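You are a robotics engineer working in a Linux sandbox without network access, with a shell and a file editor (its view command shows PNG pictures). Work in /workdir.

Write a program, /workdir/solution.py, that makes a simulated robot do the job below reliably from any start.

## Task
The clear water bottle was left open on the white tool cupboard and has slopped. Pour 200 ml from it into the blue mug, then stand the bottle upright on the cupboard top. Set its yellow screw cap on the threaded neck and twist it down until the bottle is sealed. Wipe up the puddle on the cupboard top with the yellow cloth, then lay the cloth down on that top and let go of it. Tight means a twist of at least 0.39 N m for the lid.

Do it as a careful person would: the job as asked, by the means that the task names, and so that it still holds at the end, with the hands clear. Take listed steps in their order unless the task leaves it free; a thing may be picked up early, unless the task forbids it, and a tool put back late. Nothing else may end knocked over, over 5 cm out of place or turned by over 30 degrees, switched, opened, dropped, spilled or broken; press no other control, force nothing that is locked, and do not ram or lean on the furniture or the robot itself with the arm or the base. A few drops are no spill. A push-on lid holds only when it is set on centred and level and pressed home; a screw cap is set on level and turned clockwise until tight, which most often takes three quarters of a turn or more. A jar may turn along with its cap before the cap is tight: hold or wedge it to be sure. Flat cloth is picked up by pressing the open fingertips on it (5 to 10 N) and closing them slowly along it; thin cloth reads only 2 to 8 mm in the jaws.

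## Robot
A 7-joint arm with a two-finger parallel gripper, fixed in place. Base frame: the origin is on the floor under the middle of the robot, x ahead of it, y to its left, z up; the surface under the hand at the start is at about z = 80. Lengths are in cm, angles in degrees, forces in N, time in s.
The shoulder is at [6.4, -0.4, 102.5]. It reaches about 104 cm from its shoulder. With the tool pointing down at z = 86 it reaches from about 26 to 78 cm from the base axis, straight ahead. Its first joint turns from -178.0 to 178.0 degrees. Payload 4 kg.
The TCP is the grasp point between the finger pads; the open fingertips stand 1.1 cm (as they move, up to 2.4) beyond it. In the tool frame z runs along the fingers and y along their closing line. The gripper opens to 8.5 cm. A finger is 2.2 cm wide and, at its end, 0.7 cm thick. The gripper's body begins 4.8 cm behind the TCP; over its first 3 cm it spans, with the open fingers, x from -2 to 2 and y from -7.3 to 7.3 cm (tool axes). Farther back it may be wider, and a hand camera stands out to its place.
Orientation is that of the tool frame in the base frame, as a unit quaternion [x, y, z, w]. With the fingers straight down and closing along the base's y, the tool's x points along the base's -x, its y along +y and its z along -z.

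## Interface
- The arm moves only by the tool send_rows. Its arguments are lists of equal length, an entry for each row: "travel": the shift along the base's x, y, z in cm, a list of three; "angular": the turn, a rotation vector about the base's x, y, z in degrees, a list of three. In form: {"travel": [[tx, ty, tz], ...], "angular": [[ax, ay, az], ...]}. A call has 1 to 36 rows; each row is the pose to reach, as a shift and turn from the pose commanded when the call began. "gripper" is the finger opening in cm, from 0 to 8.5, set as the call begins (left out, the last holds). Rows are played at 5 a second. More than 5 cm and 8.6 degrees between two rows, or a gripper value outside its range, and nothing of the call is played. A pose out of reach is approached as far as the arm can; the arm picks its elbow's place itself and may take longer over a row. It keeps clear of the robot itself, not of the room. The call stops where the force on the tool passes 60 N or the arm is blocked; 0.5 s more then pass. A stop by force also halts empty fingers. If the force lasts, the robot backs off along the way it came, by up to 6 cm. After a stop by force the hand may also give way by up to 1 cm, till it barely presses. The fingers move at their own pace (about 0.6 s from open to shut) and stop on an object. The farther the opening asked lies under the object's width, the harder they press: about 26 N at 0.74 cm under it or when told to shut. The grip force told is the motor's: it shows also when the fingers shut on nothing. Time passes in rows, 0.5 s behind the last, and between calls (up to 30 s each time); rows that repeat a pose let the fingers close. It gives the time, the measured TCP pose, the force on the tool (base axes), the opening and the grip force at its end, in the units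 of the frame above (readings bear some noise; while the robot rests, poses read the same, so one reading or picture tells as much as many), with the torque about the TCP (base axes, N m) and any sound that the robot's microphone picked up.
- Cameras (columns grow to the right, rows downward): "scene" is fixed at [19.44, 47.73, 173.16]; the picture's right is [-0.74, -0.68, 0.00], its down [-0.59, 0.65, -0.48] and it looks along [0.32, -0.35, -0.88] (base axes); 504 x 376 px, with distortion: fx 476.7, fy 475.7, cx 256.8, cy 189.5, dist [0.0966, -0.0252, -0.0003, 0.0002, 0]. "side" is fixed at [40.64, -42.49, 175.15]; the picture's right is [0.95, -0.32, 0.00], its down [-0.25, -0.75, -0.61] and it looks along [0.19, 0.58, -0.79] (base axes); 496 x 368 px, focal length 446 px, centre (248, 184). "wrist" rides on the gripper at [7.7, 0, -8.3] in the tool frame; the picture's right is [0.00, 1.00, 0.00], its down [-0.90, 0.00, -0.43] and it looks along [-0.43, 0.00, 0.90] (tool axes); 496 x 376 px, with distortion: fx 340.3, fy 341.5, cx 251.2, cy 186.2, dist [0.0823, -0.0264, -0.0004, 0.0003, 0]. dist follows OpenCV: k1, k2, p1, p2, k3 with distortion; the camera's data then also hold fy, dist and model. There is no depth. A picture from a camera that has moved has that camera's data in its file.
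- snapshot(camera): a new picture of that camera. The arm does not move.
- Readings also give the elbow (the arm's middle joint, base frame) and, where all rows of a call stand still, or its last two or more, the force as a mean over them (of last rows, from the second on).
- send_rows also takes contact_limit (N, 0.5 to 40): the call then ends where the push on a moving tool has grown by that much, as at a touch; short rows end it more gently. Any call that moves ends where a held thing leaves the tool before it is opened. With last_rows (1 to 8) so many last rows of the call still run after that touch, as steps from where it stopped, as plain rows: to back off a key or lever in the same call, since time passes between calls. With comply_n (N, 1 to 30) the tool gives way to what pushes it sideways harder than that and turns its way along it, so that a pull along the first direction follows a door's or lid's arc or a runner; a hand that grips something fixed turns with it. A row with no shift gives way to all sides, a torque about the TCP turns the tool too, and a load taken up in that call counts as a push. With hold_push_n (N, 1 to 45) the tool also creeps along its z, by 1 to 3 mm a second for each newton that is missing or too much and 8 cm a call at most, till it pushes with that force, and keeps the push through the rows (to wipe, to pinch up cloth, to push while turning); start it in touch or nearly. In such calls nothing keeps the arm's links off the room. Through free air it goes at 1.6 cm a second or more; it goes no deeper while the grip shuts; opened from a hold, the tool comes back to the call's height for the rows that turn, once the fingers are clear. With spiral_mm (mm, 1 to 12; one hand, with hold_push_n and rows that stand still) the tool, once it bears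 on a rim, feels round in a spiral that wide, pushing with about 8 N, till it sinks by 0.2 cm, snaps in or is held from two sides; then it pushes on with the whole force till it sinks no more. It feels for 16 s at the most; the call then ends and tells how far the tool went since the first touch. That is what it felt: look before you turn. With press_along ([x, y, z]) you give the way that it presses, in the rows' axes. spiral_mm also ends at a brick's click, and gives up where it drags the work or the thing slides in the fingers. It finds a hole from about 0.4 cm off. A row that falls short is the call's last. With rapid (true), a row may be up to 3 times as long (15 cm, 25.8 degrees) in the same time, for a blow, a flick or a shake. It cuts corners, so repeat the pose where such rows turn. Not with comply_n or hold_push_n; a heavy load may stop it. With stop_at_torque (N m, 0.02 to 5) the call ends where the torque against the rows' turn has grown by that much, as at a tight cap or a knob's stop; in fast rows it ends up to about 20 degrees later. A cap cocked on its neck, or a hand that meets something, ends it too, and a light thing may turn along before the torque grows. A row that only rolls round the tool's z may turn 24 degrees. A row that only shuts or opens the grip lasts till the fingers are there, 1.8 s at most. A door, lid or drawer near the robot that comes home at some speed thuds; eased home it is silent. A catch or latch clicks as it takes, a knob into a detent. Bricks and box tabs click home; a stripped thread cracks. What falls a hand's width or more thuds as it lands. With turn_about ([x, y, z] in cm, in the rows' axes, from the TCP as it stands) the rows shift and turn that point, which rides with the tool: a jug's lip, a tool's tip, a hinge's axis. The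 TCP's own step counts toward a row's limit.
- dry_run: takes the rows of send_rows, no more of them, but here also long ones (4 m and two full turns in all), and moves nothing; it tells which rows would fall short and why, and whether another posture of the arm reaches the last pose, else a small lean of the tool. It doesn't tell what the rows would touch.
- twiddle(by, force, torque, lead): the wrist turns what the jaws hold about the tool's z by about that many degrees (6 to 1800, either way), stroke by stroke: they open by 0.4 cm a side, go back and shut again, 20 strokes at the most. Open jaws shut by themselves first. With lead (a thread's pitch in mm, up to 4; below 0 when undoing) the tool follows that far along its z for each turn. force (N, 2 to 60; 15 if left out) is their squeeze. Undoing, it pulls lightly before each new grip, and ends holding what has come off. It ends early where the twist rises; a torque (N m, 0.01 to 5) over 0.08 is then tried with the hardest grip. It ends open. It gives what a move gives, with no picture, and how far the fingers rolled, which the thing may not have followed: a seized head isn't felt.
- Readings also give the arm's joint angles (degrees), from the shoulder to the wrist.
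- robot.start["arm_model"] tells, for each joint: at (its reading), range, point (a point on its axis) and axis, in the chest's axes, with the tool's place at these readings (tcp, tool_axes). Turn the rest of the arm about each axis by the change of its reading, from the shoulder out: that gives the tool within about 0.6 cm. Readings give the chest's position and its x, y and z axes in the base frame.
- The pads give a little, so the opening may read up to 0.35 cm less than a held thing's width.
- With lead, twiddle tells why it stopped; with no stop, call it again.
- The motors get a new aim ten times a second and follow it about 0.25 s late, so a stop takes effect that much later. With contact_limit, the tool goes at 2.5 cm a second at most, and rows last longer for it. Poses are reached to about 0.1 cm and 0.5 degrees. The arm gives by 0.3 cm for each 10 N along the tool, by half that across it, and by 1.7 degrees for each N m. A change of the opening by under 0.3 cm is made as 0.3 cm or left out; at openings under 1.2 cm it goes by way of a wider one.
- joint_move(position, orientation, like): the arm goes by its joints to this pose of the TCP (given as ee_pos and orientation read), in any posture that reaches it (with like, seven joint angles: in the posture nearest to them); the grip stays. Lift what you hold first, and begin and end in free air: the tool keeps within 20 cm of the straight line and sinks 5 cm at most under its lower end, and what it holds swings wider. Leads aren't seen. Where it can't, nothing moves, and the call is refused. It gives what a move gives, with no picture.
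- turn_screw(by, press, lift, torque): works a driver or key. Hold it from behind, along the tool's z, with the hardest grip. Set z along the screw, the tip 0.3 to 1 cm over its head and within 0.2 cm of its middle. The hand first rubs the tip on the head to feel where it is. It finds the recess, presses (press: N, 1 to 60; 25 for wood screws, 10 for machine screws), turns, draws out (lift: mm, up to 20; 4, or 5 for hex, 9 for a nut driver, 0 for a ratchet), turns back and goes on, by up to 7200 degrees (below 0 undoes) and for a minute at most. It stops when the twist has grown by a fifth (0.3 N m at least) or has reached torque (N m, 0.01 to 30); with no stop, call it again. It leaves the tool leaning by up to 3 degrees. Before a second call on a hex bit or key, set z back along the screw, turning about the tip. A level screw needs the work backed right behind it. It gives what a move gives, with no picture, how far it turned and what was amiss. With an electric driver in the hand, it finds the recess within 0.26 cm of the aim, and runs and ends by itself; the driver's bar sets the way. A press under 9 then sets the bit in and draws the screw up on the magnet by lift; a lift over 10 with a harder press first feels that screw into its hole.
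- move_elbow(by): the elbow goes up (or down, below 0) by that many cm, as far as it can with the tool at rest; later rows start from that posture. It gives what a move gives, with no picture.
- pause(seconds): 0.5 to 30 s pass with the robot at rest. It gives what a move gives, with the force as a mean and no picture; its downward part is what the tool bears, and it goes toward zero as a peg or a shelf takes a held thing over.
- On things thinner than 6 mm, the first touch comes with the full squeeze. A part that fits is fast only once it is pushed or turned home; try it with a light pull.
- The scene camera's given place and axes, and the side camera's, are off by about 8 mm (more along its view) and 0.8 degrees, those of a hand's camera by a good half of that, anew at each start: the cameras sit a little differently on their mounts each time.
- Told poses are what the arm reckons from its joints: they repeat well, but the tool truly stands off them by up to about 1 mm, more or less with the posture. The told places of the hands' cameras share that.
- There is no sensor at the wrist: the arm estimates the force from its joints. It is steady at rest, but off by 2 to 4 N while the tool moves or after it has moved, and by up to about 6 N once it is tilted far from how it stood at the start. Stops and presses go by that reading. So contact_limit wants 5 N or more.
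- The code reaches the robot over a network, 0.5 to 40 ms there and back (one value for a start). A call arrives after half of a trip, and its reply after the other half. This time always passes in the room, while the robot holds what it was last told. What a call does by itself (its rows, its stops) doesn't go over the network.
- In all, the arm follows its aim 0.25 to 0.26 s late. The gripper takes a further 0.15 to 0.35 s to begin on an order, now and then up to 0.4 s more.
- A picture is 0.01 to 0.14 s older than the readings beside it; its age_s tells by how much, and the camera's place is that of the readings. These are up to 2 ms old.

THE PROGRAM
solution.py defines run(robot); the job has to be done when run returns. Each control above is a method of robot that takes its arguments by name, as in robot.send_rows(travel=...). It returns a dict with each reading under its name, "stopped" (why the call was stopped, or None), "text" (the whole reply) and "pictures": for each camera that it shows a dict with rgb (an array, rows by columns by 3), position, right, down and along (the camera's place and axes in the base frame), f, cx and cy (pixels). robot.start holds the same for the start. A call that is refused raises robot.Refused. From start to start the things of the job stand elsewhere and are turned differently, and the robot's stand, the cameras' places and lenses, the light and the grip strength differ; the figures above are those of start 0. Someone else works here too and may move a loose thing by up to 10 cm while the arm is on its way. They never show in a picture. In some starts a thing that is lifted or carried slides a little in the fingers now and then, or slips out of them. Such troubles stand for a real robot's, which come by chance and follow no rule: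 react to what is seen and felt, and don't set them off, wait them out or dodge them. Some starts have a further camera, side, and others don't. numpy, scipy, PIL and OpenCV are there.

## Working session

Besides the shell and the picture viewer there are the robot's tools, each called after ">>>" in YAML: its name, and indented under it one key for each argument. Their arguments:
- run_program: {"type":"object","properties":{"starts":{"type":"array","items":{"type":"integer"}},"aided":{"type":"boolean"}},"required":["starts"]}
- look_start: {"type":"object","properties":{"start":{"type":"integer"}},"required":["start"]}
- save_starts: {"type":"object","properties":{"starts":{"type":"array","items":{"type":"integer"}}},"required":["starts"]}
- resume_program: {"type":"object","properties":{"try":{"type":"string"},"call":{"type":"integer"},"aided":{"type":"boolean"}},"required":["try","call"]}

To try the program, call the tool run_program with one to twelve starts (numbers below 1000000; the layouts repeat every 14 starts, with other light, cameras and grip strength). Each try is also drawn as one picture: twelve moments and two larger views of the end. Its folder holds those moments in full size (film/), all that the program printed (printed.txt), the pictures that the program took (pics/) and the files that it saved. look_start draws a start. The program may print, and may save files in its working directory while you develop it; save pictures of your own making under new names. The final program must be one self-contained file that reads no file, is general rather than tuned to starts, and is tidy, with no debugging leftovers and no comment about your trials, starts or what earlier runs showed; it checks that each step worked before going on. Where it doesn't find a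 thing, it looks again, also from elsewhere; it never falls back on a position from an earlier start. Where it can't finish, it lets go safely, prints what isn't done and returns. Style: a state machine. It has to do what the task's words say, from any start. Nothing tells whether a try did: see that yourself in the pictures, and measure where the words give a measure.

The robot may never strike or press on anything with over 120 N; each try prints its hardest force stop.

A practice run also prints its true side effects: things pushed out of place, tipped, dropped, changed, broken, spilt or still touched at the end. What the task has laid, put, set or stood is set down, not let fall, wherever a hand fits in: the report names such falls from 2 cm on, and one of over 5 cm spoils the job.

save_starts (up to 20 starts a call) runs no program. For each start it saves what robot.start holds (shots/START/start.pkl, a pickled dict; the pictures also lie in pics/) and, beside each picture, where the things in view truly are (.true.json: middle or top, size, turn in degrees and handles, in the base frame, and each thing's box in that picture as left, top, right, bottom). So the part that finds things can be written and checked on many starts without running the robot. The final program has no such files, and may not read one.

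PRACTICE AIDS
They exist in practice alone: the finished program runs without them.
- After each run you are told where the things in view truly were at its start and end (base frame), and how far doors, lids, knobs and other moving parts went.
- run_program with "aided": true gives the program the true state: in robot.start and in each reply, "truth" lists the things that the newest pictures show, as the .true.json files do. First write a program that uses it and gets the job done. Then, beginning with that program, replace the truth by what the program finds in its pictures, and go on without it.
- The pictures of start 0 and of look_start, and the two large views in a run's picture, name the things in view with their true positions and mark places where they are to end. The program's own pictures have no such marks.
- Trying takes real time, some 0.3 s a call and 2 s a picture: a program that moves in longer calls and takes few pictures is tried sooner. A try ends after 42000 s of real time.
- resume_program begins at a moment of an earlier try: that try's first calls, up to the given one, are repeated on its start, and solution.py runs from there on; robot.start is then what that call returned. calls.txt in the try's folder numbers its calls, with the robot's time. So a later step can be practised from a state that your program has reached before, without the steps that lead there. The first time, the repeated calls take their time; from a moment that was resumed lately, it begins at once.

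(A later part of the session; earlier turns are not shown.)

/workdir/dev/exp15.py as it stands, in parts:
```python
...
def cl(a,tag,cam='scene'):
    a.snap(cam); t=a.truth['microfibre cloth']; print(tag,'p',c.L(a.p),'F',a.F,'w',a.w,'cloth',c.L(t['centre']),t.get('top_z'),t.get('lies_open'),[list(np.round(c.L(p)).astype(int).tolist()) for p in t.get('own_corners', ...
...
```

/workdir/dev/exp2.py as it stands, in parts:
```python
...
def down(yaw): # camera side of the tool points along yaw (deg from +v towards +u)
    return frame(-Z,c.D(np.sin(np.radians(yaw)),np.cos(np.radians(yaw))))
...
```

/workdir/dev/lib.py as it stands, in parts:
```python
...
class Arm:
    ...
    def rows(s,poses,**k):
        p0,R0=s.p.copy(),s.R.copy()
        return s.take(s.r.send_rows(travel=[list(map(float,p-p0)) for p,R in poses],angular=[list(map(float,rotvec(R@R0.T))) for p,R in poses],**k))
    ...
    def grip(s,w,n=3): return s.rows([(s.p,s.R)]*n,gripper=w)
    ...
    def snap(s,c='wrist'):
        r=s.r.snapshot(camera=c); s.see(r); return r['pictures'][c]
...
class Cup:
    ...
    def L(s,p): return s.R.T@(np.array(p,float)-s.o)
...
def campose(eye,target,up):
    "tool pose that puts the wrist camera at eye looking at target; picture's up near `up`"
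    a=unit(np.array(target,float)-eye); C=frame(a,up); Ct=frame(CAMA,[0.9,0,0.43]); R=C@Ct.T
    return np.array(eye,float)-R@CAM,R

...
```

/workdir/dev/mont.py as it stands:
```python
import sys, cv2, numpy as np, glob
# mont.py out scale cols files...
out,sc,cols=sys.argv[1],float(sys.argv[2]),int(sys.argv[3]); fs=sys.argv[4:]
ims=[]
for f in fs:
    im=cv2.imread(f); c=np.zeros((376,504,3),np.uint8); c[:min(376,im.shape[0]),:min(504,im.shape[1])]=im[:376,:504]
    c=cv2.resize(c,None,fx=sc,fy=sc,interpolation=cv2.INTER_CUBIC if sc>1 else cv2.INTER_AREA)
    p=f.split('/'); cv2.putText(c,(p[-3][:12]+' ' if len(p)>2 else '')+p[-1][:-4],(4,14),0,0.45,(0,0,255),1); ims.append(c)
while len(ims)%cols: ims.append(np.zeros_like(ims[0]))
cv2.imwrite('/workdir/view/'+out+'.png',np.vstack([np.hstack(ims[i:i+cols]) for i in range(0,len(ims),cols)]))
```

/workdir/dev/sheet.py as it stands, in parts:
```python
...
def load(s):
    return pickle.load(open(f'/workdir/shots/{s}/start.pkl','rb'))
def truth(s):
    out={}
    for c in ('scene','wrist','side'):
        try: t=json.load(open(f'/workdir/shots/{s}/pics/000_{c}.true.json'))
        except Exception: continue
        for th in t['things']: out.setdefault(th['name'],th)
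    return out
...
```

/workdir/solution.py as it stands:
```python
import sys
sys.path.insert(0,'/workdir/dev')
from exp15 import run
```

View /workdir/view/a.png

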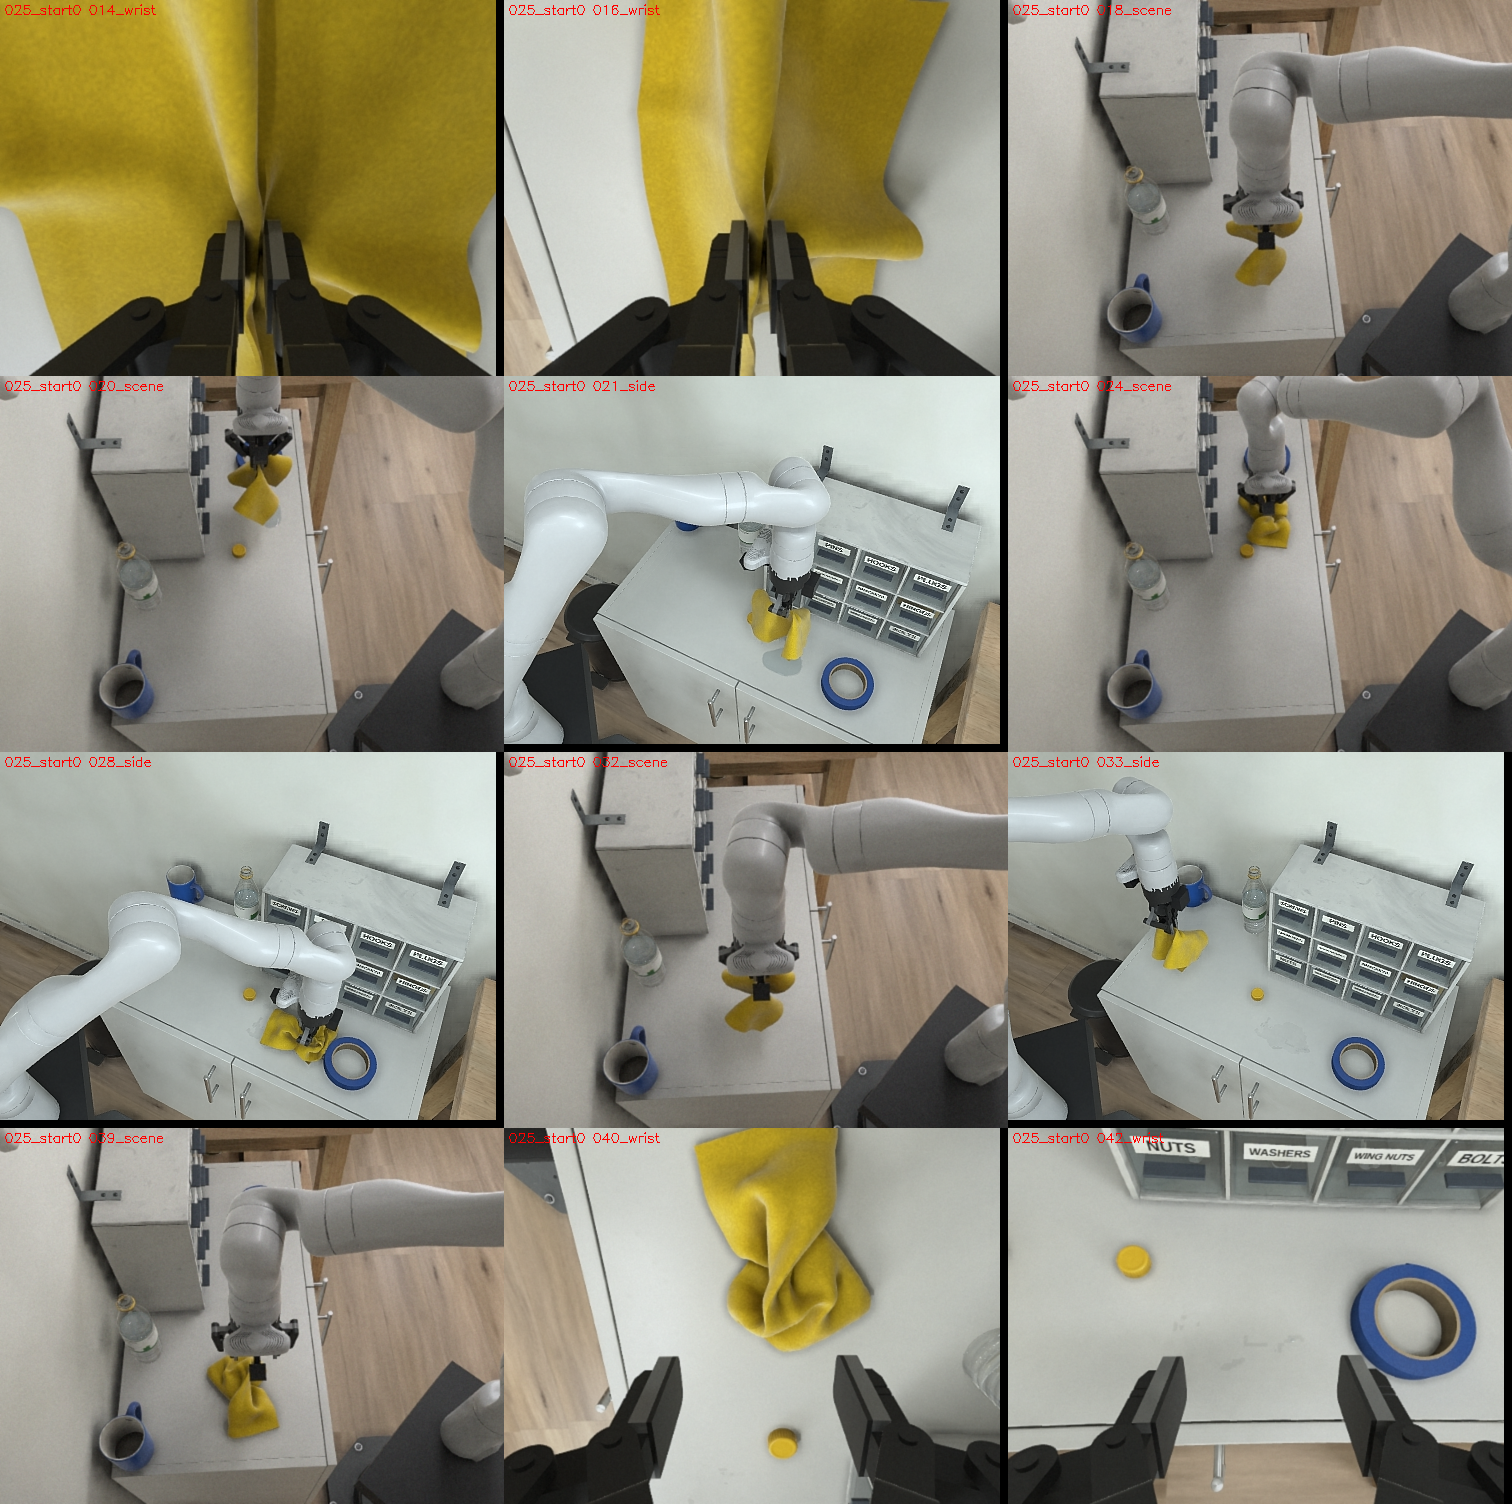

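```bash
cd /workdir; cat runs/025_start0/calls.txt | cut -c1-150; cat > dev/exp16.py <<'EOF'
from exp15 import *
def run(robot):
    a=Arm(robot); q=c.P(8.5,-9.5); p=c.P(-24.2,-7.3)
    a.go(q+20*Z-8*c.u,down(-90),step=2); a.go(q+5.5*Z-8*c.u,step=1.5); a.go(a.p-4*Z,step=.2,contact_limit=5); cl(a,'down')
    a.rows([(a.p,a.R)]*5,hold_push_n=6)
    for i,pts in enumerate([[(-8,0),(3,0)],[(3,0),(3,3),(-6,3)],[(-6,3),(-6,-3),(3,-3)],[(3,-3),(3,0),(-8,0)]]):
        z=a.p[2]; P=[]
        for s,e in zip(pts,pts[1:]):
            n=int(np.ceil(np.hypot(e[0]-s[0],e[1]-s[1])/.8)); P+=[np.array(s)+(np.array(e)-s)*j/n for j in range(1,n+1)]
        a.rows([(np.r_[(q+c.D(*x))[:2],z],a.R) for x in P],hold_push_n=6); cl(a,'stroke','side')
    a.go(a.p+19*Z,step=2); a.go(p+20*Z,step=2); cl(a,'back'); a.snap('side')
    a.go(p+5*Z,step=1.5); a.go(a.p-3*Z,step=.2,contact_limit=5); a.grip(6,4); a.go(a.p+15*Z); cl(a,'laid'); a.snap()
    a.go(*campose(c.P(6,-20,32),q,c.v)); a.snap()
EOF
sed -i 's/exp15/exp16/' solution.py
```

```text
1 2.6 s joint_move
2 3.8 s send_rows
3 5.6 s send_rows
4 5.7 s snapshot
5 7.2 s send_rows
6 9.3 s send_rows
7 11.3 s send_rows
8 13.2 s send_rows
9 15.4 s send_rows
10 17.1 s send_rows
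11 17.1 s snapshot
12 18.9 s send_rows
13 18.9 s snapshot
14 20.6 s send_rows
15 20.7 s snapshot
16 24.2 s send_rows
17 24.3 s snapshot
18 24.3 s snapshot
19 27.1 s send_rows
20 28.5 s send_rows
21 28.5 s snapshot
22 30.0 s send_rows
23 33.8 s send_rows
24 33.8 s snapshot
25 36.4 s send_rows
26 40.7 s send_rows
27 40.7 s snapshot
28 40.8 s snapshot
29 43.7 s send_rows
30 44.9 s send_rows
31 47.9 s send_rows
32 49.4 s send_rows
33 49.5 s snapshot
34 49.5 s snapshot
35 53.0 s send_rows
36 53.1 s snapshot
```

>>> resume_program:
  try: "025_start0"
  call: 15
  aided: true

```text
start 0: the program ran to its end; ended at 65 s after 25 calls; force stops 0; side effects: none; picture: runs/026_start0/film.png
truly, at the start (base frame, cm): water bottle middle [65.1, 31.9, 90.6], turned 70.0 degrees; mug middle [52.3, 46.0, 84.7], turned -53.0 degrees; tool cupboard top top [64.8, 11.0, 80.0], turned -45.0 degrees; microfibre cloth middle [42.5, 23.0, 80.3], its own corners [[58.9, 22.7, 80.5], [43.4, 38.9, 80.3], [27.0, 23.4, 80.4], [42.4, 7.2, 80.3]], 100% lying open
truly, at the end (base frame, cm): water bottle middle [65.1, 31.9, 90.6], turned 70.0 degrees; mug middle [52.3, 46.0, 84.7], turned -53.0 degrees; tool cupboard top top [64.8, 11.0, 80.0], turned -45.0 degrees; microfibre cloth middle [42.1, 24.0, 82.1], its own corners [[48.6, 21.8, 80.3], [40.1, 27.6, 80.9], [31.9, 26.1, 80.3], [42.2, 18.7, 80.4]], 29% lying open; masking tape middle [73.4, -12.3, 81.2], turned 132.0 degrees; lid middle [57.6, 12.1, 80.6], turned 123.0 degrees; top second parts cabinet drawer middle [79.4, 11.3, 103.4], slid to 0.0 (shut 0.0, open 12.5); top left parts cabinet drawer middle [72.5, 18.2, 103.4], slid to 0.0 (shut 0.0, open 12.5); middle second parts cabinet drawer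 middle [79.4, 11.3, 93.7], slid to 0.0 (shut 0.0, open 12.5); middle left parts cabinet drawer middle [72.5, 18.2, 93.7], slid to 0.0 (shut 0.0, open 12.5); top third parts cabinet drawer middle [86.2, 4.4, 103.4], slid to 0.0 (shut 0.0, open 12.5); middle third parts cabinet drawer middle [86.2, 4.4, 93.7], slid to 0.0 (shut 0.0, open 12.5); nut middle [71.7, 15.6, 81.6], turned -110.0 degrees; washer middle [78.6, 8.8, 81.3], turned -110.0 degrees; bottom second parts cabinet drawer middle [79.4, 11.3, 84.0], slid to 0.0 (shut 0.0, open 12.5); bottom left parts cabinet drawer middle [72.5, 18.2, 84.0], slid to 0.0 (shut 0.0, open 12.5)
truly, parts that move: middle left parts cabinet drawer slides from 0 (shut) to 125 (open) mm: 0 at the start, 0 to 0 on the way, 0 at the end; bottom left parts cabinet drawer slides from 0 (shut) to 125 (open) mm: 0 at the start, 0 to 0 on the way, 0 at the end; top left parts cabinet drawer slides from 0 (shut) to 125 (open) mm: 0 at the start, 0 to 0 on the way, 0 at the end; middle second parts cabinet drawer slides from 0 (shut) to 125 (open) mm: 0 at the start, 0 to 0 on the way, 0 at the end; bottom second parts cabinet drawer slides from 0 (shut) to 125 (open) mm: 0 at the start, 0 to 0 on the way, 0 at the end; top second parts cabinet drawer slides from 0 (shut) to 125 (open) mm: 0 at the start, 0 to 0 on the way, 0 at the end; left tool cupboard door turns from 0 (shut) to 108 (open) degrees: 0 at the start, 0 to 0 on the way, 0 at the end; top third parts cabinet drawer slides from 0 (shut) to 125 (open) mm: 0 at the start, 0 to 0 on the way, 0 at the end
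STOPPED stopped in row 8: the force on the tool changed by as much as was asked; the commanded pose now lies on the row's line, as far along as the tool got
down p [ 0.52 -9.46  4.55] F [ 1.7 -0.3  2.1] w 0.72 cloth [-0.21 -9.69  1.6 ] 84.2 0.31 [[6, -7, 0], [-4, -11, 0], [-8, -16, 0], [4, -14, 0]] stopped in row 8: the force on the tool 
stroke p [11.36 -9.38  4.05] F [-3.2  4.   5.6] w 0.72 cloth [10.18 -9.62  1.5 ] 83.8 0.27 [[14, -7, 0], [6, -10, 0], [2, -15, 0], [14, -14, 0]] 
stroke p [ 2.86 -6.6   3.97] F [ 3.  -3.2  6.2] w 0.72 cloth [ 2.62 -7.28  1.4 ] 84.1 0.31 [[14, -4, 0], [-1, -10, 0], [-4, -15, 0], [7, -12, 0]] 
stroke p [ 11.14 -12.41   3.96] F [0.1 1.4 6. ] w 0.72 cloth [ 10.04 -12.59   1.4 ] 83.8 0.28 [[15, -5, 0], [6, -14, 0], [2, -19, 0], [15, -17, 0]] 
stroke p [ 0.9  -9.61  3.96] F [ 2.8 -2.7  6.2] w 0.72 cloth [  0.49 -10.11   1.3 ] 83.8 0.35 [[12, -5, 0], [-3, -13, 0], [-7, -17, 0], [5, -14, 0]] 
back p [-24.29  -7.32  20.  ] F [ 1.6  1.7 -2.5] w 0.72 cloth [-24.75  -7.5   12.7 ] 99.1 0.21 [[-19, -4, 5], [-29, -7, 6], [-32, -9, 7], [-22, -11, 6]] 
STOPPED stopped in row 8: the force on the tool changed by as much as was asked; the commanded pose now lies on the row's line, as far along as the tool got
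laid p [-24.11  -7.3   19.2 ] F [ 1.2  0.1 -0.6] w 6.05 cloth [-25.24  -6.86   2.1 ] 85.7 0.29 [[-19, -4, 0], [-29, -6, 1], [-34, -13, 0], [-21, -11, 0]]
```

```bash
cd /workdir; ls runs/026_start0/pics; python3 dev/mont.py a 1 3 $(ls runs/026_start0/pics/*.png | tail -9)
```

```text
019_scene.json
019_scene.png
024_scene.json
024_scene.png
027_side.json
027_side.png
030_side.json
030_side.png
032_side.json
032_side.png
035_side.json
035_side.png
039_scene.json
039_scene.png
040_side.json
040_side.png
046_scene.json
046_scene.png
047_wrist.json
047_wrist.png
049_wrist.json
049_wrist.png
```

View /workdir/view/a.png

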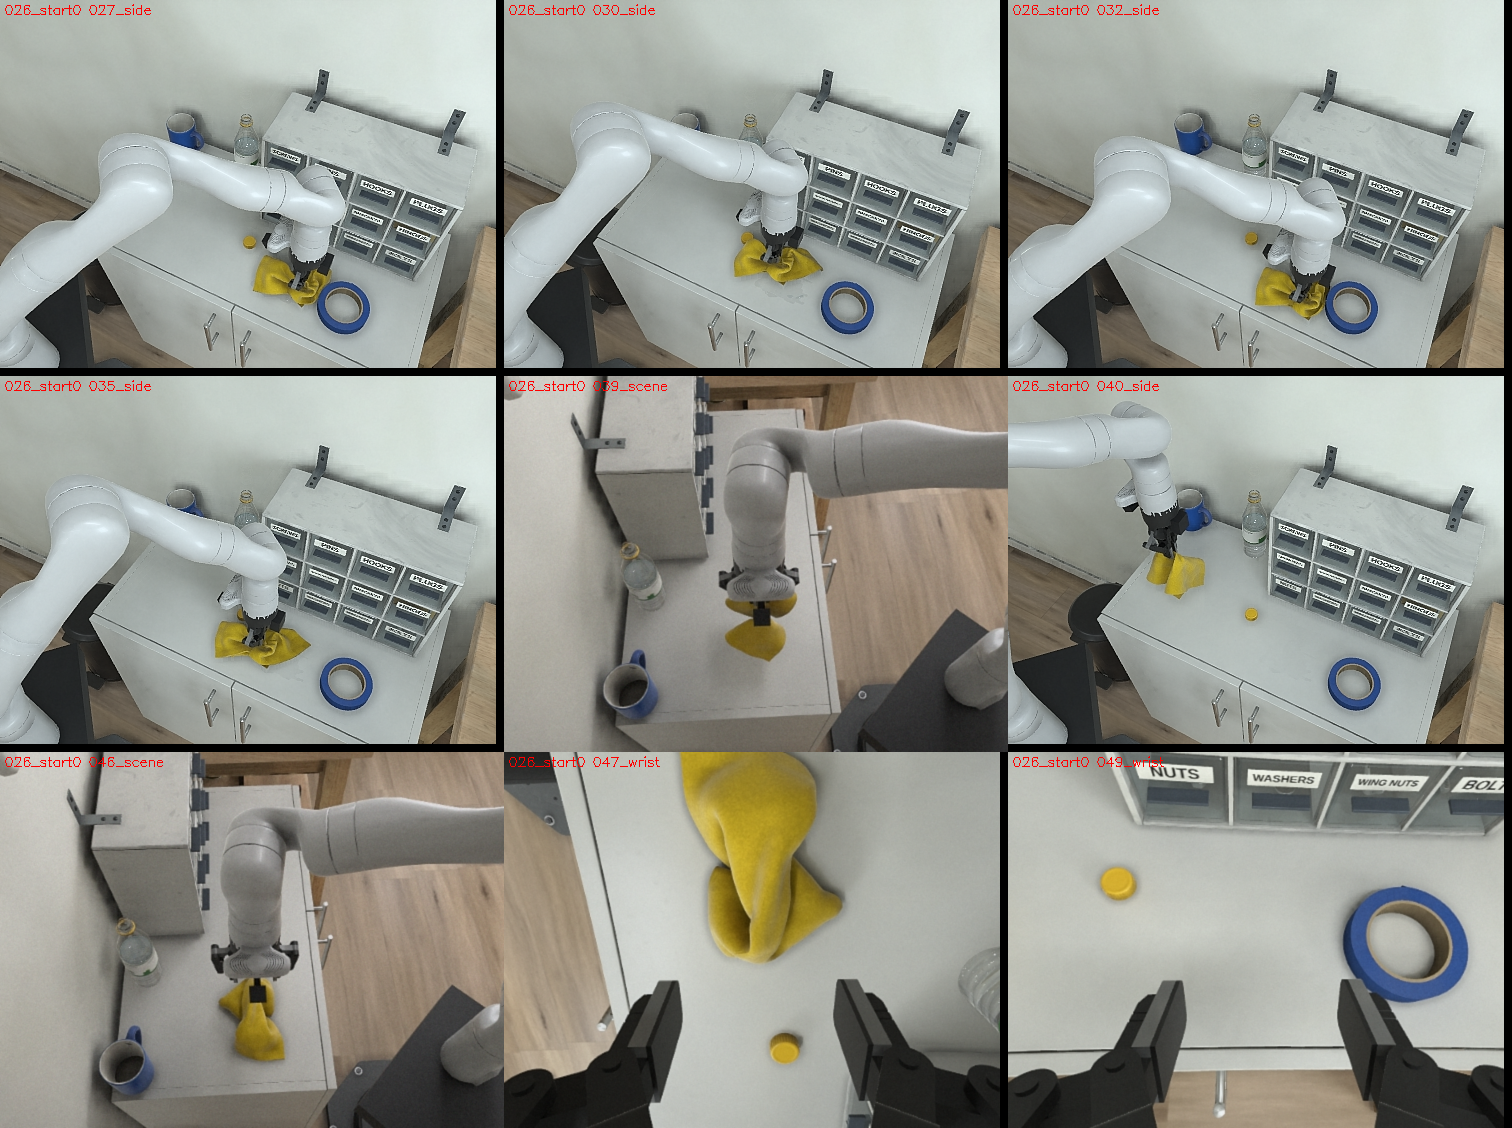

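```bash
cd /workdir; python3 dev/mont.py a 0.7 5 $(for s in 0 1 2 3 4 5 6 7 8 9 10 11 12 13 14 15 16 17 18 19; do echo shots/$s/pics/000_wrist.png; done); python3 dev/mont.py b 0.7 5 $(for s in 0 1 2 3 4 5 6 7 8 9 10 11 12 13 14 15 16 17 18 19; do echo shots/$s/pics/000_scene.png; done); python3 - <<'EOF'
import sys; sys.path.insert(0,'dev')
from lib import *; from sheet import *
for s in range(20):
    d=load(s); t=truth(s); c=Cup(t['tool cupboard top']); R=Rot.from_quat(d['orientation']).as_matrix()
    w=d['pictures']['wrist']
    f=lambda n:np.round(c.L(t[n]['centre'])[:2],1) if n in t else None
    print(s,'top',t['tool cupboard top']['top'],t['tool cupboard top']['yaw'],'sh',np.round(c.L(np.array(d['chest position'])+[6.4,-.4,0]),1),'tcp',np.round(c.L(d['ee_pos'])),'bot',f('water bottle'),'mug',f('mug'),t['mug']['yaw']-t['tool cupboard top']['yaw'],'f',round(w['f']),w['rgb'].shape[:2],len(d['pictures']))
EOF
```

```text
0 top [64.8, 11.0, 80.0] -45.0 sh [-33.2 -49.4  22.5] tcp [-35. -16.  35.] bot [-14.6  15. ] mug [-33.6  15.9] -8.0 f 340 (376, 496) 3
1 top [64.8, 11.0, 80.0] -45.0 sh [-33.2 -49.4  22.5] tcp [-26. -11.  32.] bot [-14.2  15.5] mug [-30.8  13.6] 45.0 f 340 (376, 496) 3
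2 top [86.0, 4.0, 80.0] -45.0 sh [-53.2 -59.4  22.5] tcp [-38. -32.  42.] bot [-8.5 11.3] mug [-30.3  12.6] -26.0 f 340 (376, 496) 3
3 top [61.2, 14.6, 80.0] -45.0 sh [-28.1 -49.3  22.5] tcp [ -9. -25.  39.] bot [-12.2  11.3] mug [-32.2  12.7] 36.0 f 340 (376, 496) 3
4 top [61.2, 7.5, 80.0] -45.0 sh [-33.2 -44.3  22.5] tcp [-27.  -4.  35.] bot [-19.9  14.8] mug [-34.3  10. ] 185.0 f 340 (376, 496) 3
5 top [64.8, 11.0, 80.0] -45.0 sh [-33.2 -49.4  22.5] tcp [-47. -17.  32.] bot [-20.1  11.9] mug [-34.5  15.4] 27.0 f 340 (376, 496) 3
6 top [64.8, 4.0, 80.0] -45.0 sh [-38.2 -44.4  22.5] tcp [ -6. -25.  37.] bot [-14.4  10.3] mug [-27.2  10.9] -24.0 f 340 (376, 496) 3
7 top [61.2, 14.6, 80.0] -45.0 sh [-28.1 -49.4  22.5] tcp [-38. -16.  32.] bot [-11.2  14.4] mug [-30.5  11.4] 203.0 f 340 (376, 496) 3
8 top [63.0, 48.6, 80.0] 0.0 sh [-56.6 -49.   22.5] tcp [-59. -11.  32.] bot [-9.1 14.3] mug [-33.5  14. ] 140.0 f 340 (376, 496) 3
9 top [68.3, 7.5, 80.0] -45.0 sh [-38.2 -49.3  22.5] tcp [-28. -19.  35.] bot [-10.7  11.4] mug [-28.8  10.6] 176.0 f 340 (376, 496) 3
10 top [61.2, 7.5, 80.0] -45.0 sh [-33.2 -44.3  22.5] tcp [-50.  -7.  32.] bot [-11.8  12.8] mug [-31.6  14.9] 15.0 f 340 (376, 496) 3
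11 top [61.2, 7.5, 80.0] -45.0 sh [-33.2 -44.3  22.5] tcp [ -1. -21.  32.] bot [-17.3  14. ] mug [-34.4  12. ] -31.0 f 340 (376, 496) 3
12 top [68.3, 14.6, 80.0] -45.0 sh [-33.2 -54.4  22.5] tcp [-31. -13.  37.] bot [-14.5  12.5] mug [-36.1  11.7] 81.0 f 340 (376, 496) 3
13 top [64.8, 11.0, 80.0] -45.0 sh [-33.2 -49.3  22.5] tcp [-19. -12.  32.] bot [-16.3  14.2] mug [-33.1  12.2] 194.0 f 340 (376, 496) 3
14 top [64.8, 11.0, 80.0] -45.0 sh [-33.2 -49.4  22.5] tcp [-38. -16.  32.] bot [-14.6  15. ] mug [-33.6  15.9] -8.0 f 340 (376, 496) 3
15 top [64.8, 11.0, 80.0] -45.0 sh [-33.2 -49.4  22.5] tcp [-38. -16.  36.] bot [-14.2  15.5] mug [-30.8  13.6] 45.0 f 340 (376, 496) 3
16 top [86.0, 4.0, 80.0] -45.0 sh [-53.2 -59.4  22.5] tcp [-18. -40.  32.] bot [-8.5 11.3] mug [-30.3  12.6] -26.0 f 340 (376, 496) 3
17 top [61.2, 14.6, 80.0] -45.0 sh [-28.1 -49.3  22.5] tcp [  1. -38.  38.] bot [-12.2  11.3] mug [-32.2  12.7] 36.0 f 340 (376, 496) 3
18 top [61.2, 7.5, 80.0] -45.0 sh [-33.2 -44.3  22.5] tcp [-37. -11.  32.] bot [-19.9  14.8] mug [-34.3  10. ] 185.0 f 340 (376, 496) 3
19 top [64.8, 11.0, 80.0] -45.0 sh [-33.2 -49.4  22.5] tcp [-49. -18.  39.] bot [-20.1  11.9] mug [-34.5  15.4] 27.0 f 340 (376, 496) 3
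```

View /workdir/view/a.png

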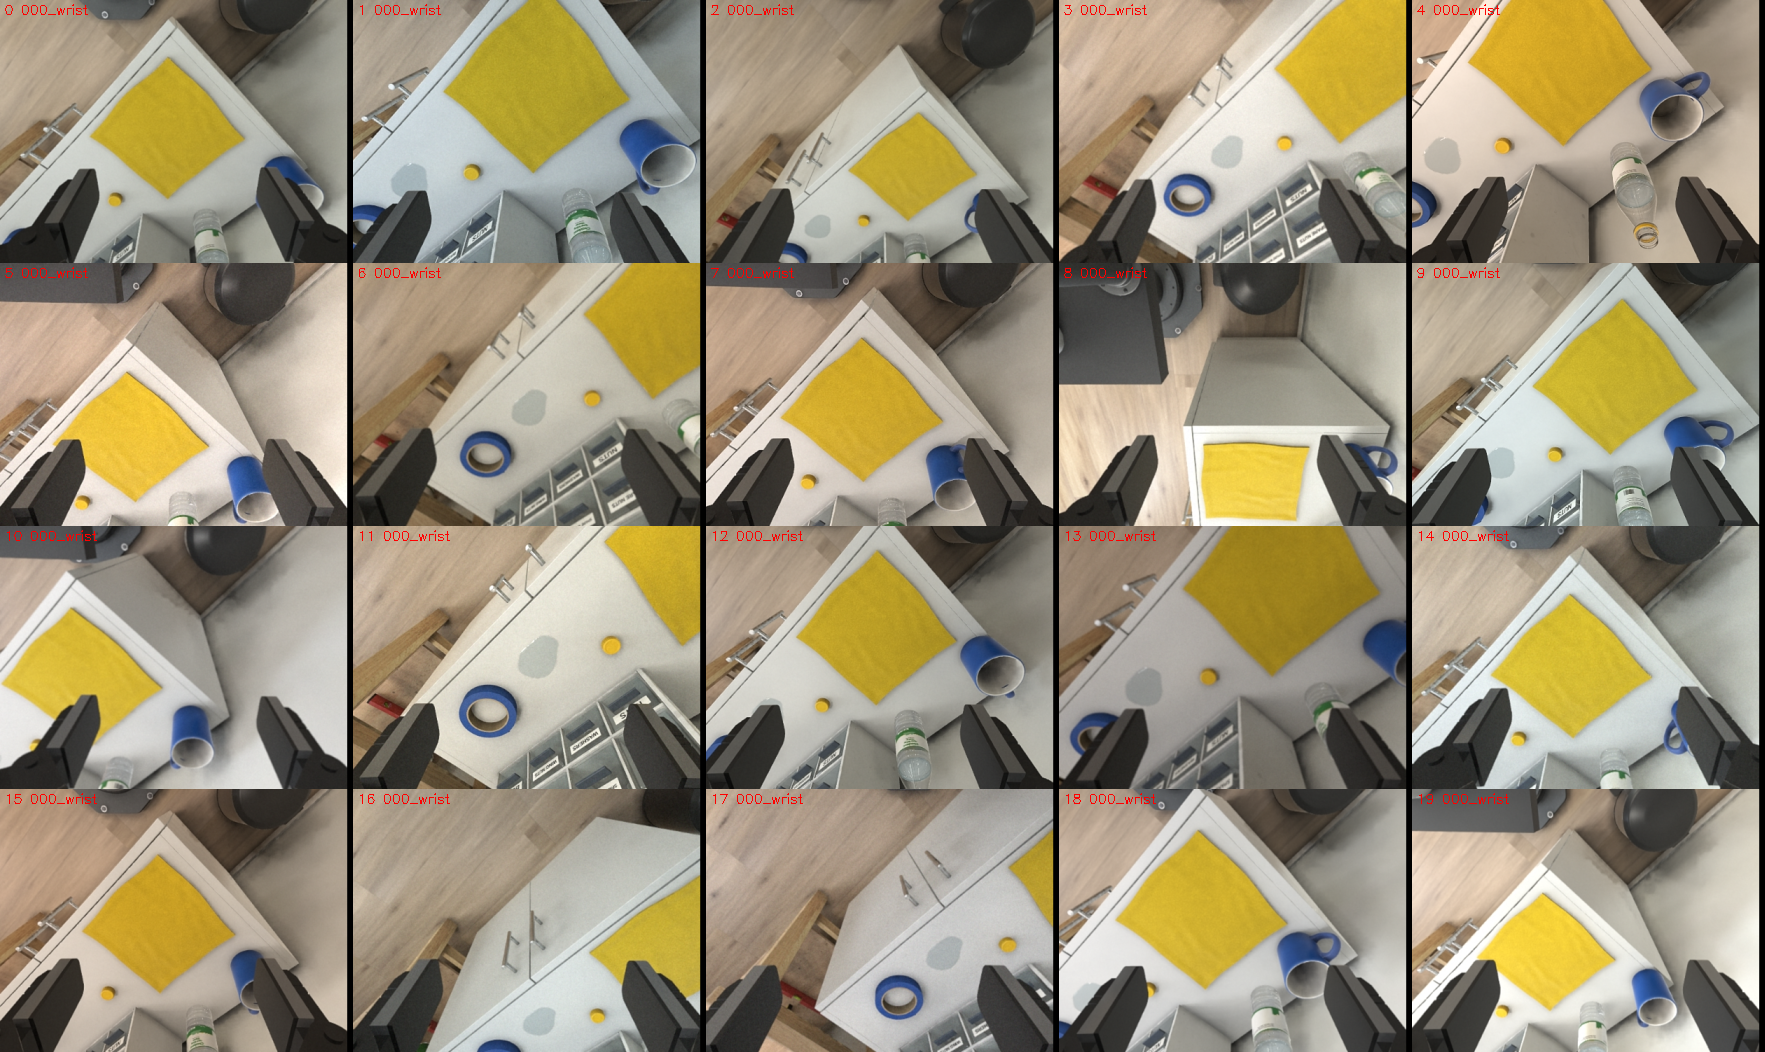

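View /workdir/view/b.png

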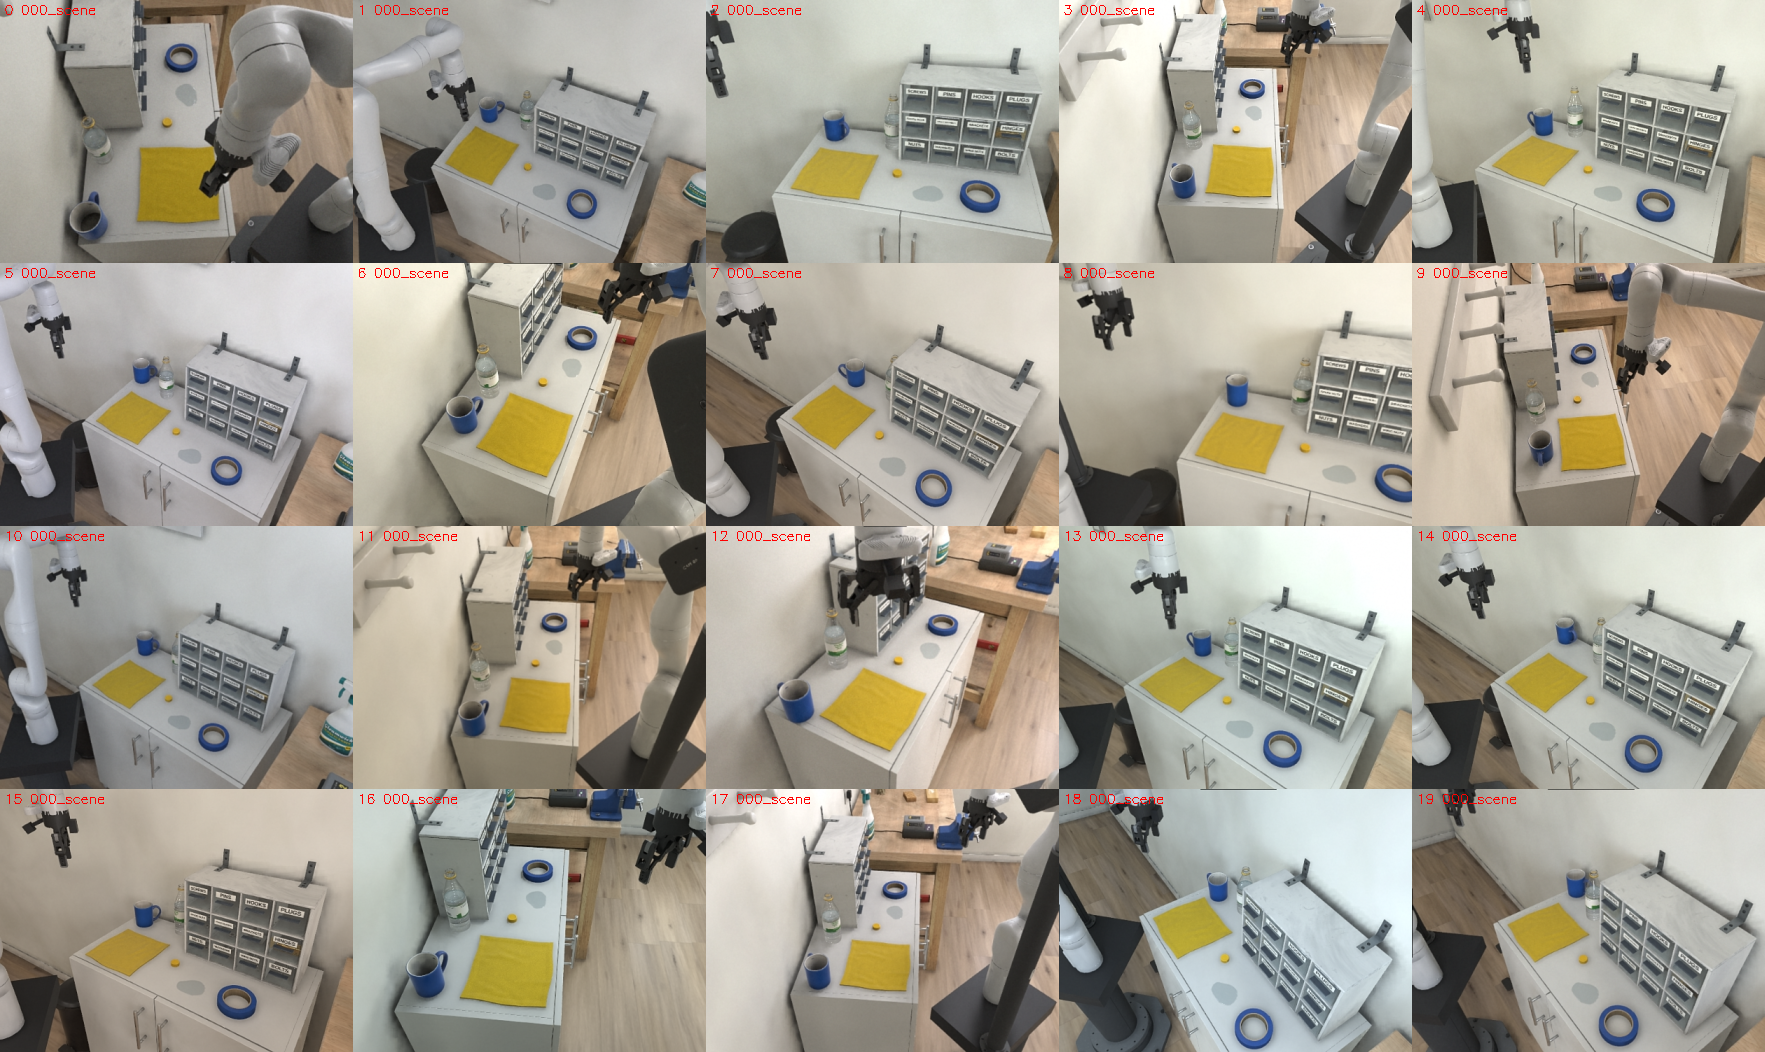

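```bash
cd /workdir; grep -l twiddle dev/*.py; for r in 005 006 007; do echo == $r; cut -c1-190 runs/${r}_start0/printed.txt | head -42; done; echo; cat dev/exp8.py; ls runs/007_start0/pics runs/005_start0/pics | grep png | tr '\n' ' '
```

```text
== 005
j t 5.6 p [ 43.13  19.76 116.78] F [-1.1  1.7 -4. ] T [ 0.08 -0.26 -0.2 ] w 8.52 0.1 q [ 19.3  -9.9   1.8 104.7 -18.3  51.6  35.4] None 
pre t 9.3 p [59.45 26.24 92.45] F [1.2 2.3 0.7] T [0.02 0.02 0.03] w 8.52 0.0 q [  27.5   53.1   26.2  130.7 -144.8   92.2  163.3] None 
at t 11.1 p [65.06 31.98 89.47] F [ 1.1  1.6 -1.7] T [ 0.3  -0.16  0.02] w 8.52 0.0 q [  31.8   58.    23.1  117.2 -151.9   82.5  159.1] None 
grip t 13.1 p [65.1  31.88 89.55] F [ 1.78  1.66 -0.51] T [ 0.35 -0.26  0.01] w 5.81 14.1 q [  31.8   58.    23.1  117.3 -152.1   82.7  159.3] None 
lift t 14.1 p [65.02 31.98 91.39] F [ 3.4 -1.1 -5.9] T [ 0.55 -0.13  0.51] w 5.81 14.4 q [  32.2   55.1   23.8  117.9 -150.8   80.7  158.1] None 
0 t 16.0 p [56.78 37.91 91.59] F [ 3.4  1.2 -4.9] T [ 0.27 -0.09  0.29] w 5.81 13.5 q [  48.6   54.8   26.7  128.1 -164.5   85.   158.7] None 
60 t 22.7 p [57.1  37.33 90.49] F [ 1.1  3.4 -5.2] T [ 0.21 -0.1  -0.22] w 5.81 14.4 q [  91.3   90.4   87.2  128.4 -163.6   66.4  146.1] None 
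th 66 t 23.9 p [57.32 36.78 90.66] F [ 1.9  2.3 -5.5] T [ 0.12 -0.07 -0.05] w 5.81 14.5 q [  92.3   91.7   89.3  128.1 -161.3   64.   148.2] None 
    25.1 [ 1.49  1.76 -5.61] [ 0.15 -0.09  0.  ]
    26.1 [ 1.48  1.76 -5.6 ] [ 0.15 -0.1  -0.01]
    27.1 [ 1.52  1.78 -5.6 ] [ 0.14 -0.09 -0.01]
    28.2 [ 1.54  1.79 -5.62] [ 0.16 -0.09 -0.01]
    30.7 [ 1.55  1.81 -5.63] [ 0.16 -0.09 -0.02]
    33.2 [ 1.55  1.82 -5.61] [ 0.16 -0.09 -0.01]
th 70 t 34.4 p [57.55 36.52 90.68] F [ 1.3  1.8 -4.2] T [ 0.16  0.06 -0.01] w 5.81 14.5 q [  92.7   96.6   92.7  128.1 -161.1   64.3  145.9] None 
    35.5 [ 1.37  1.74 -4.16] [0.16 0.08 0.  ]
    36.6 [ 1.38  1.75 -4.16] [ 0.15  0.07 -0.01]
    37.6 [ 1.38  1.73 -4.17] [0.17 0.05 0.01]
    38.7 [ 1.39  1.71 -4.19] [0.15 0.07 0.  ]
    41.2 [ 1.41  1.72 -4.22] [0.16 0.06 0.  ]
    43.7 [ 1.44  1.67 -4.22] [0.17 0.06 0.01]
th 73 t 44.9 p [57.6  36.29 90.74] F [ 0.9  1.2 -3.8] T [0.18 0.1  0.01] w 5.81 14.9 q [  93.1   97.5   93.8  128.  -160.1   63.5  147.1] None 
    46.0 [ 0.88  1.14 -3.87] [0.17 0.1  0.02]
    47.1 [ 0.91  1.13 -3.85] [0.18 0.1  0.02]
    48.1 [ 0.91  1.14 -3.85] [0.18 0.09 0.03]
    49.1 [ 0.88  1.14 -3.85] [0.19 0.1  0.01]
    51.7 [ 0.87  1.16 -3.84] [0.19 0.11 0.03]
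    54.2 [ 0.86  1.19 -3.82] [0.17 0.12 0.  ]
th 76 t 55.4 p [57.77 36.18 91.02] F [ 2.4  3.  -6.6] T [ 0.38 -0.19 -0.19] w 5.81 14.3 q [  93.7   98.6   94.9  127.6 -159.2   61.6  148. ] None 
    56.5 [ 2.22  2.84 -6.28] [ 0.36 -0.14 -0.17]
    57.6 [ 2.22  2.82 -6.27] [ 0.37 -0.15 -0.18]
    58.6 [ 2.2   2.8  -6.27] [ 0.36 -0.15 -0.19]
    59.6 [ 2.19  2.82 -6.27] [ 0.37 -0.16 -0.19]
    62.2 [ 2.16  2.8  -6.25] [ 0.37 -0.15 -0.19]
    64.7 [ 2.17  2.79 -6.23] [ 0.35 -0.14 -0.2 ]
th 79 t 65.9 p [57.85 36.02 91.44] F [ 1.1  2.3 -6.3] T [ 0.33 -0.27 -0.3 ] w 5.81 14.4 q [  94.1   99.3   96.1  127.6 -158.2   60.8  149.1] None 
    67.0 [ 1.08  2.3  -6.37] [ 0.33 -0.26 -0.3 ]
    68.1 [ 1.09  2.3  -6.38] [ 0.34 -0.28 -0.3 ]
    69.1 [ 1.09  2.29 -6.38] [ 0.33 -0.28 -0.31]
    70.1 [ 1.1   2.29 -6.38] [ 0.34 -0.26 -0.31]
    72.7 [ 1.12  2.27 -6.38] [ 0.32 -0.27 -0.29]
    75.2 [ 1.12  2.28 -6.36] [ 0.33 -0.24 -0.3 ]
== 006
j t 8.4 p [ 59.48  26.23 105.5 ] F [ 2.2  0.8 -1.6] T [ 0.35 -0.13  0.24] w 8.52 0.1 q [  7.   27.9  -1.7 128.6  41.6 -61.2 -14.8] None 
pre t 10.0 p [59.4  26.28 92.48] F [ 3.1  1.7 -1.5] T [0.26 0.02 0.32] w 8.52 0.0 q [  7.7  50.6  -0.7 130.   36.6 -80.3   0.6] None 
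at t 11.7 p [65.1  31.97 89.47] F [ 2.4  0.  -1.8] T [ 0.31 -0.23  0.37] w 8.52 0.0 q [ 13.   56.3  -3.3 116.4  30.7 -72.4  -1.7] None 
grip t 13.7 p [65.06 31.82 89.58] F [ 1.91  2.12 -1.11] T [ 0.38 -0.32  0.04] w 5.81 14.0 q [ 12.8  56.2  -3.3 116.6  30.8 -72.6  -1.6] None 
lift t 14.7 p [65.12 31.9  91.36] F [ 3.7  0.2 -5.3] T [ 0.38 -0.19  0.38] w 5.81 14.1 q [ 12.6  53.3  -3.6 117.   31.  -70.2  -2.8] None 
0 t 16.7 p [57.25 37.08 91.61] F [ 2.3  1.3 -2.6] T [0.18 0.15 0.13] w 5.81 14.2 q [ 22.1  52.3  -6.7 127.1  18.3 -77.4   5. ] None 
70 t 24.2 p [57.25 36.99 90.68] F [ 2.1 -0.7 -4.3] T [0.23 0.   0.36] w 5.81 14.2 q [ 57.   47.8  17.3 126.5 -16.3 -61.8  61.2] None 
89 t 28.5 p [57.59 36.43 92.01] F [ 1.4  1.  -4.5] T [ 0.25 -0.13  0.02] w 5.81 14.2 q [ 66.4  49.5  25.3 125.5 -25.3 -59.5  77.3] None 
    29.5 [ 1.31  1.08 -4.69] [ 0.27 -0.19 -0.01]
    30.6 [ 1.33  1.1  -4.38] [ 0.28 -0.18 -0.01]
    31.7 [ 1.31  1.1  -4.17] [ 0.25 -0.18  0.  ]
    32.8 [ 1.31  1.11 -4.05] [ 0.29 -0.19  0.01]
    33.8 [ 1.33  1.1  -3.97] [ 0.28 -0.18  0.  ]
    34.8 [ 1.34  1.08 -3.91] [ 0.25 -0.17  0.  ]
70 t 36.2 p [57.45 36.46 90.71] F [ 1.7  1.6 -4.3] T [ 0.35 -0.07  0.05] w 5.81 14.0 q [ 56.5  47.8  17.6 127.  -15.5 -62.4  60.6] None 
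up t 41.3 p [57.27 37.01 91.5 ] F [ 4.6 -0.6 -3.8] T [ 0.53 -0.14  0.59] w 5.81 13.7 q [ 22.   52.7  -7.  127.2  17.7 -78.    5.4] None 
STOPPED stopped in row 8: the force on the tool changed by as much as was asked; the commanded pose now lies on the row's line, as far along as the tool got
down t 45.6 p [65.11 31.9  89.59] F [ 2.3  1.3 -0.8] T [0.23 0.02 0.24] w 5.81 13.7 q [ 13.1  56.1  -2.9 116.5  30.8 -72.5  -1.6] stopped in row 8: the force on the tool changed by as much a
j t 55.3 p [ 45.55  41.95 104.66] F [ 1.6  2.9 -0.7] T [ 0.01  0.11 -0.11] w 8.52 0.1 q [ 44.7  14.5  -3.  102.5   4.7  24.8  -5.8] None 
== 007
STOPPED stopped in row 8: the force on the tool changed by as much as was asked; the commanded pose now lies on the row's line, as far along as the tool got
down t 45.1 p [58.45 30.13 89.58] F [4.2 1.5 1. ] T [0.03 0.27 0.42] w 5.81 13.9 q [ 13.4  55.8  -2.5 129.1  29.5 -83.4   4.5] stopped in row 8: the force on the tool changed by as much as w
j t 59.5 p [ 54.48   6.4  104.98] F [ 1.  -2.6 -1.4] T [ 0.41  0.   -0.13] w 8.52 0.2 q [  46.4   56.9  106.2   75.1  -59.8  111.6 -175.4] None 
at t 62.9 p [58.68 10.58 82.43] F [ 0.6  0.5 -2.3] T [-0.06  0.11  0.06] w 5.04 0.0 q [  48.    82.5  101.9   86.2  -83.1  102.3 -175.1] None 
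grip t 64.6 p [58.68 10.59 82.45] F [ 0.64  0.46 -2.25] T [-0.08  0.09  0.08] w 3.17 17.9 q [  48.1   82.5  101.9   86.2  -83.1  102.4 -175.1] None 
     lid {'centre': [57.8, 9.6, 95.5], 'yaw': 135.0, 'tilt': 0, 'foot_top_z': [94.9, 96.2]}
     water bottle {'centre': [58.5, 30.2, 90.6], 'yaw': 69.0, 'tilt': 0, 'foot_top_z': [80.0, 101.3]}
     lid {'centre': [57.7, 10.2, 95.7], 'yaw': 136.0, 'tilt': 0, 'foot_top_z': [95.1, 96.4]}
     water bottle {'centre': [58.5, 30.2, 90.6], 'yaw': 69.0, 'tilt': 0, 'foot_top_z': [80.0, 101.3]}
over t 69.1 p [57.65 10.19 97.55] F [ 2.1  0.3 -0.8] T [ 0.09  0.31 -0.12] w 3.17 18.2 q [  45.1   72.7  115.2   77.   -77.6  117.6 -175.6] None 

from exp3 import *
def head(phi): return c.D(np.sin(np.radians(phi)),np.cos(np.radians(phi)))
def rep(a,tag):
    a.snap(); t=a.truth; l,b=t['lid'],t['water bottle']
    print(tag,'p',c.L(a.p),'F',c.R.T@a.F,'Tz',a.T[2],'w',a.w,a.last['grasp_force'],'| lid',c.L(l['centre']),'bottle',b['yaw'],c.L(b['centre']),b['tilt'],'rel',(b['yaw']-l['yaw']+66)%360,(a.last['stopped'] or '')[:60],a.last.get('sound',''))
def capgrip(foot,phi,pitch=45):
    R=side(c,phi,pitch); return foot+Z*20.55+R[:,0]*1.1-R[:,2]*0.3,R
def turn_about(p,R,o,Q): return o+Q@(p-o),Q@R
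def unload(a,ax=Z):
    for i in range(4):
        if a.F@ax<3: break
        a.rows([(a.p+ax*0.05*(a.F@ax),a.R)]*3)
def trial(a,spot,alpha,lean,N,phi=45,tw=36):
    p,R=capgrip(c.P(spot[0],spot[1],1),phi); a.go(p,R,step=1.5,astep=4)
    a.go(a.p-1.6*Z,step=.2,contact_limit=5); rep(a,'down')
    foot=c.P(*spot); d=head(lean); Q=rot(np.cross(Z,d),alpha); o=foot+2.5*d; p0,R0=a.p,a.R
    n=max(2,int(alpha/2)); a.rows([turn_about(p0,R0,o,rot(np.cross(Z,d),alpha*i/n)) for i in range(1,n+1)]); rep(a,'tilted')
    ax=Q@Z; ctr=o+Q@(foot-o)
    a.rows([(a.p,a.R)]*12,hold_push_n=N,press_along=list(-ax)); rep(a,'push')
    for j in range(tw//12):
        a.rows([turn_about(a.p,a.R,ctr,rot(-ax,2*i)) for i in range(1,7)],hold_push_n=N,press_along=list(-ax)); T=[a.T@ax]
        for i in range(3): a.pause(.5); T.append(a.T@ax)
        rep(a,'  twist %s'%np.round(T,2))
    unload(a,ax); p0,R0=a.p,a.R
    a.rows([turn_about(p0,R0,o,rot(np.cross(Z,d),-alpha*i/n)) for i in range(1,n+1)]); rep(a,'upright')
    a.go(a.p+Z-0.5*c.u,step=.5)
def run(robot):
    a=Arm(robot); unload(a)
    a.grip(4.6,3); a.go(a.p+5*Z)
    p,R=capgrip(np.r_[58.6,30.1,80],45); jgo(a,p-6*R[:,2],R); a.go(p,step=1.5); a.grip(0,5); rep(a,'grip'); a.go(a.p+Z,step=.5)
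    trial(a,(-8.3,8),8,-150,20)
    trial(a,(-8.3,8),20,-130,20)
    a.snap('scene')
000_scene.png 000_side.png 000_wrist.png 004_wrist.png 008_wrist.png 013_wrist.png 014_scene.png 015_side.png 017_side.png 018_wrist.png 027_scene.png 029_side.png 030_wrist.png 039_scene.png 041_side.png 042_wrist.png 051_scene.png 053_side.png 054_wrist.png 063_scene.png 065_side.png 066_wrist.png 075_scene.png 077_side.png 078_wrist.png 087_scene.png 089_side.png 090_wrist.png 099_scene.png 102_wrist.png 108_wrist.png 110_wrist.png 112_wrist.png 115_wrist.png 036_wrist.png 038_wrist.png 040_wrist.png 043_wrist.png 046_wrist.png 048_wrist.png 050_wrist.png 
```

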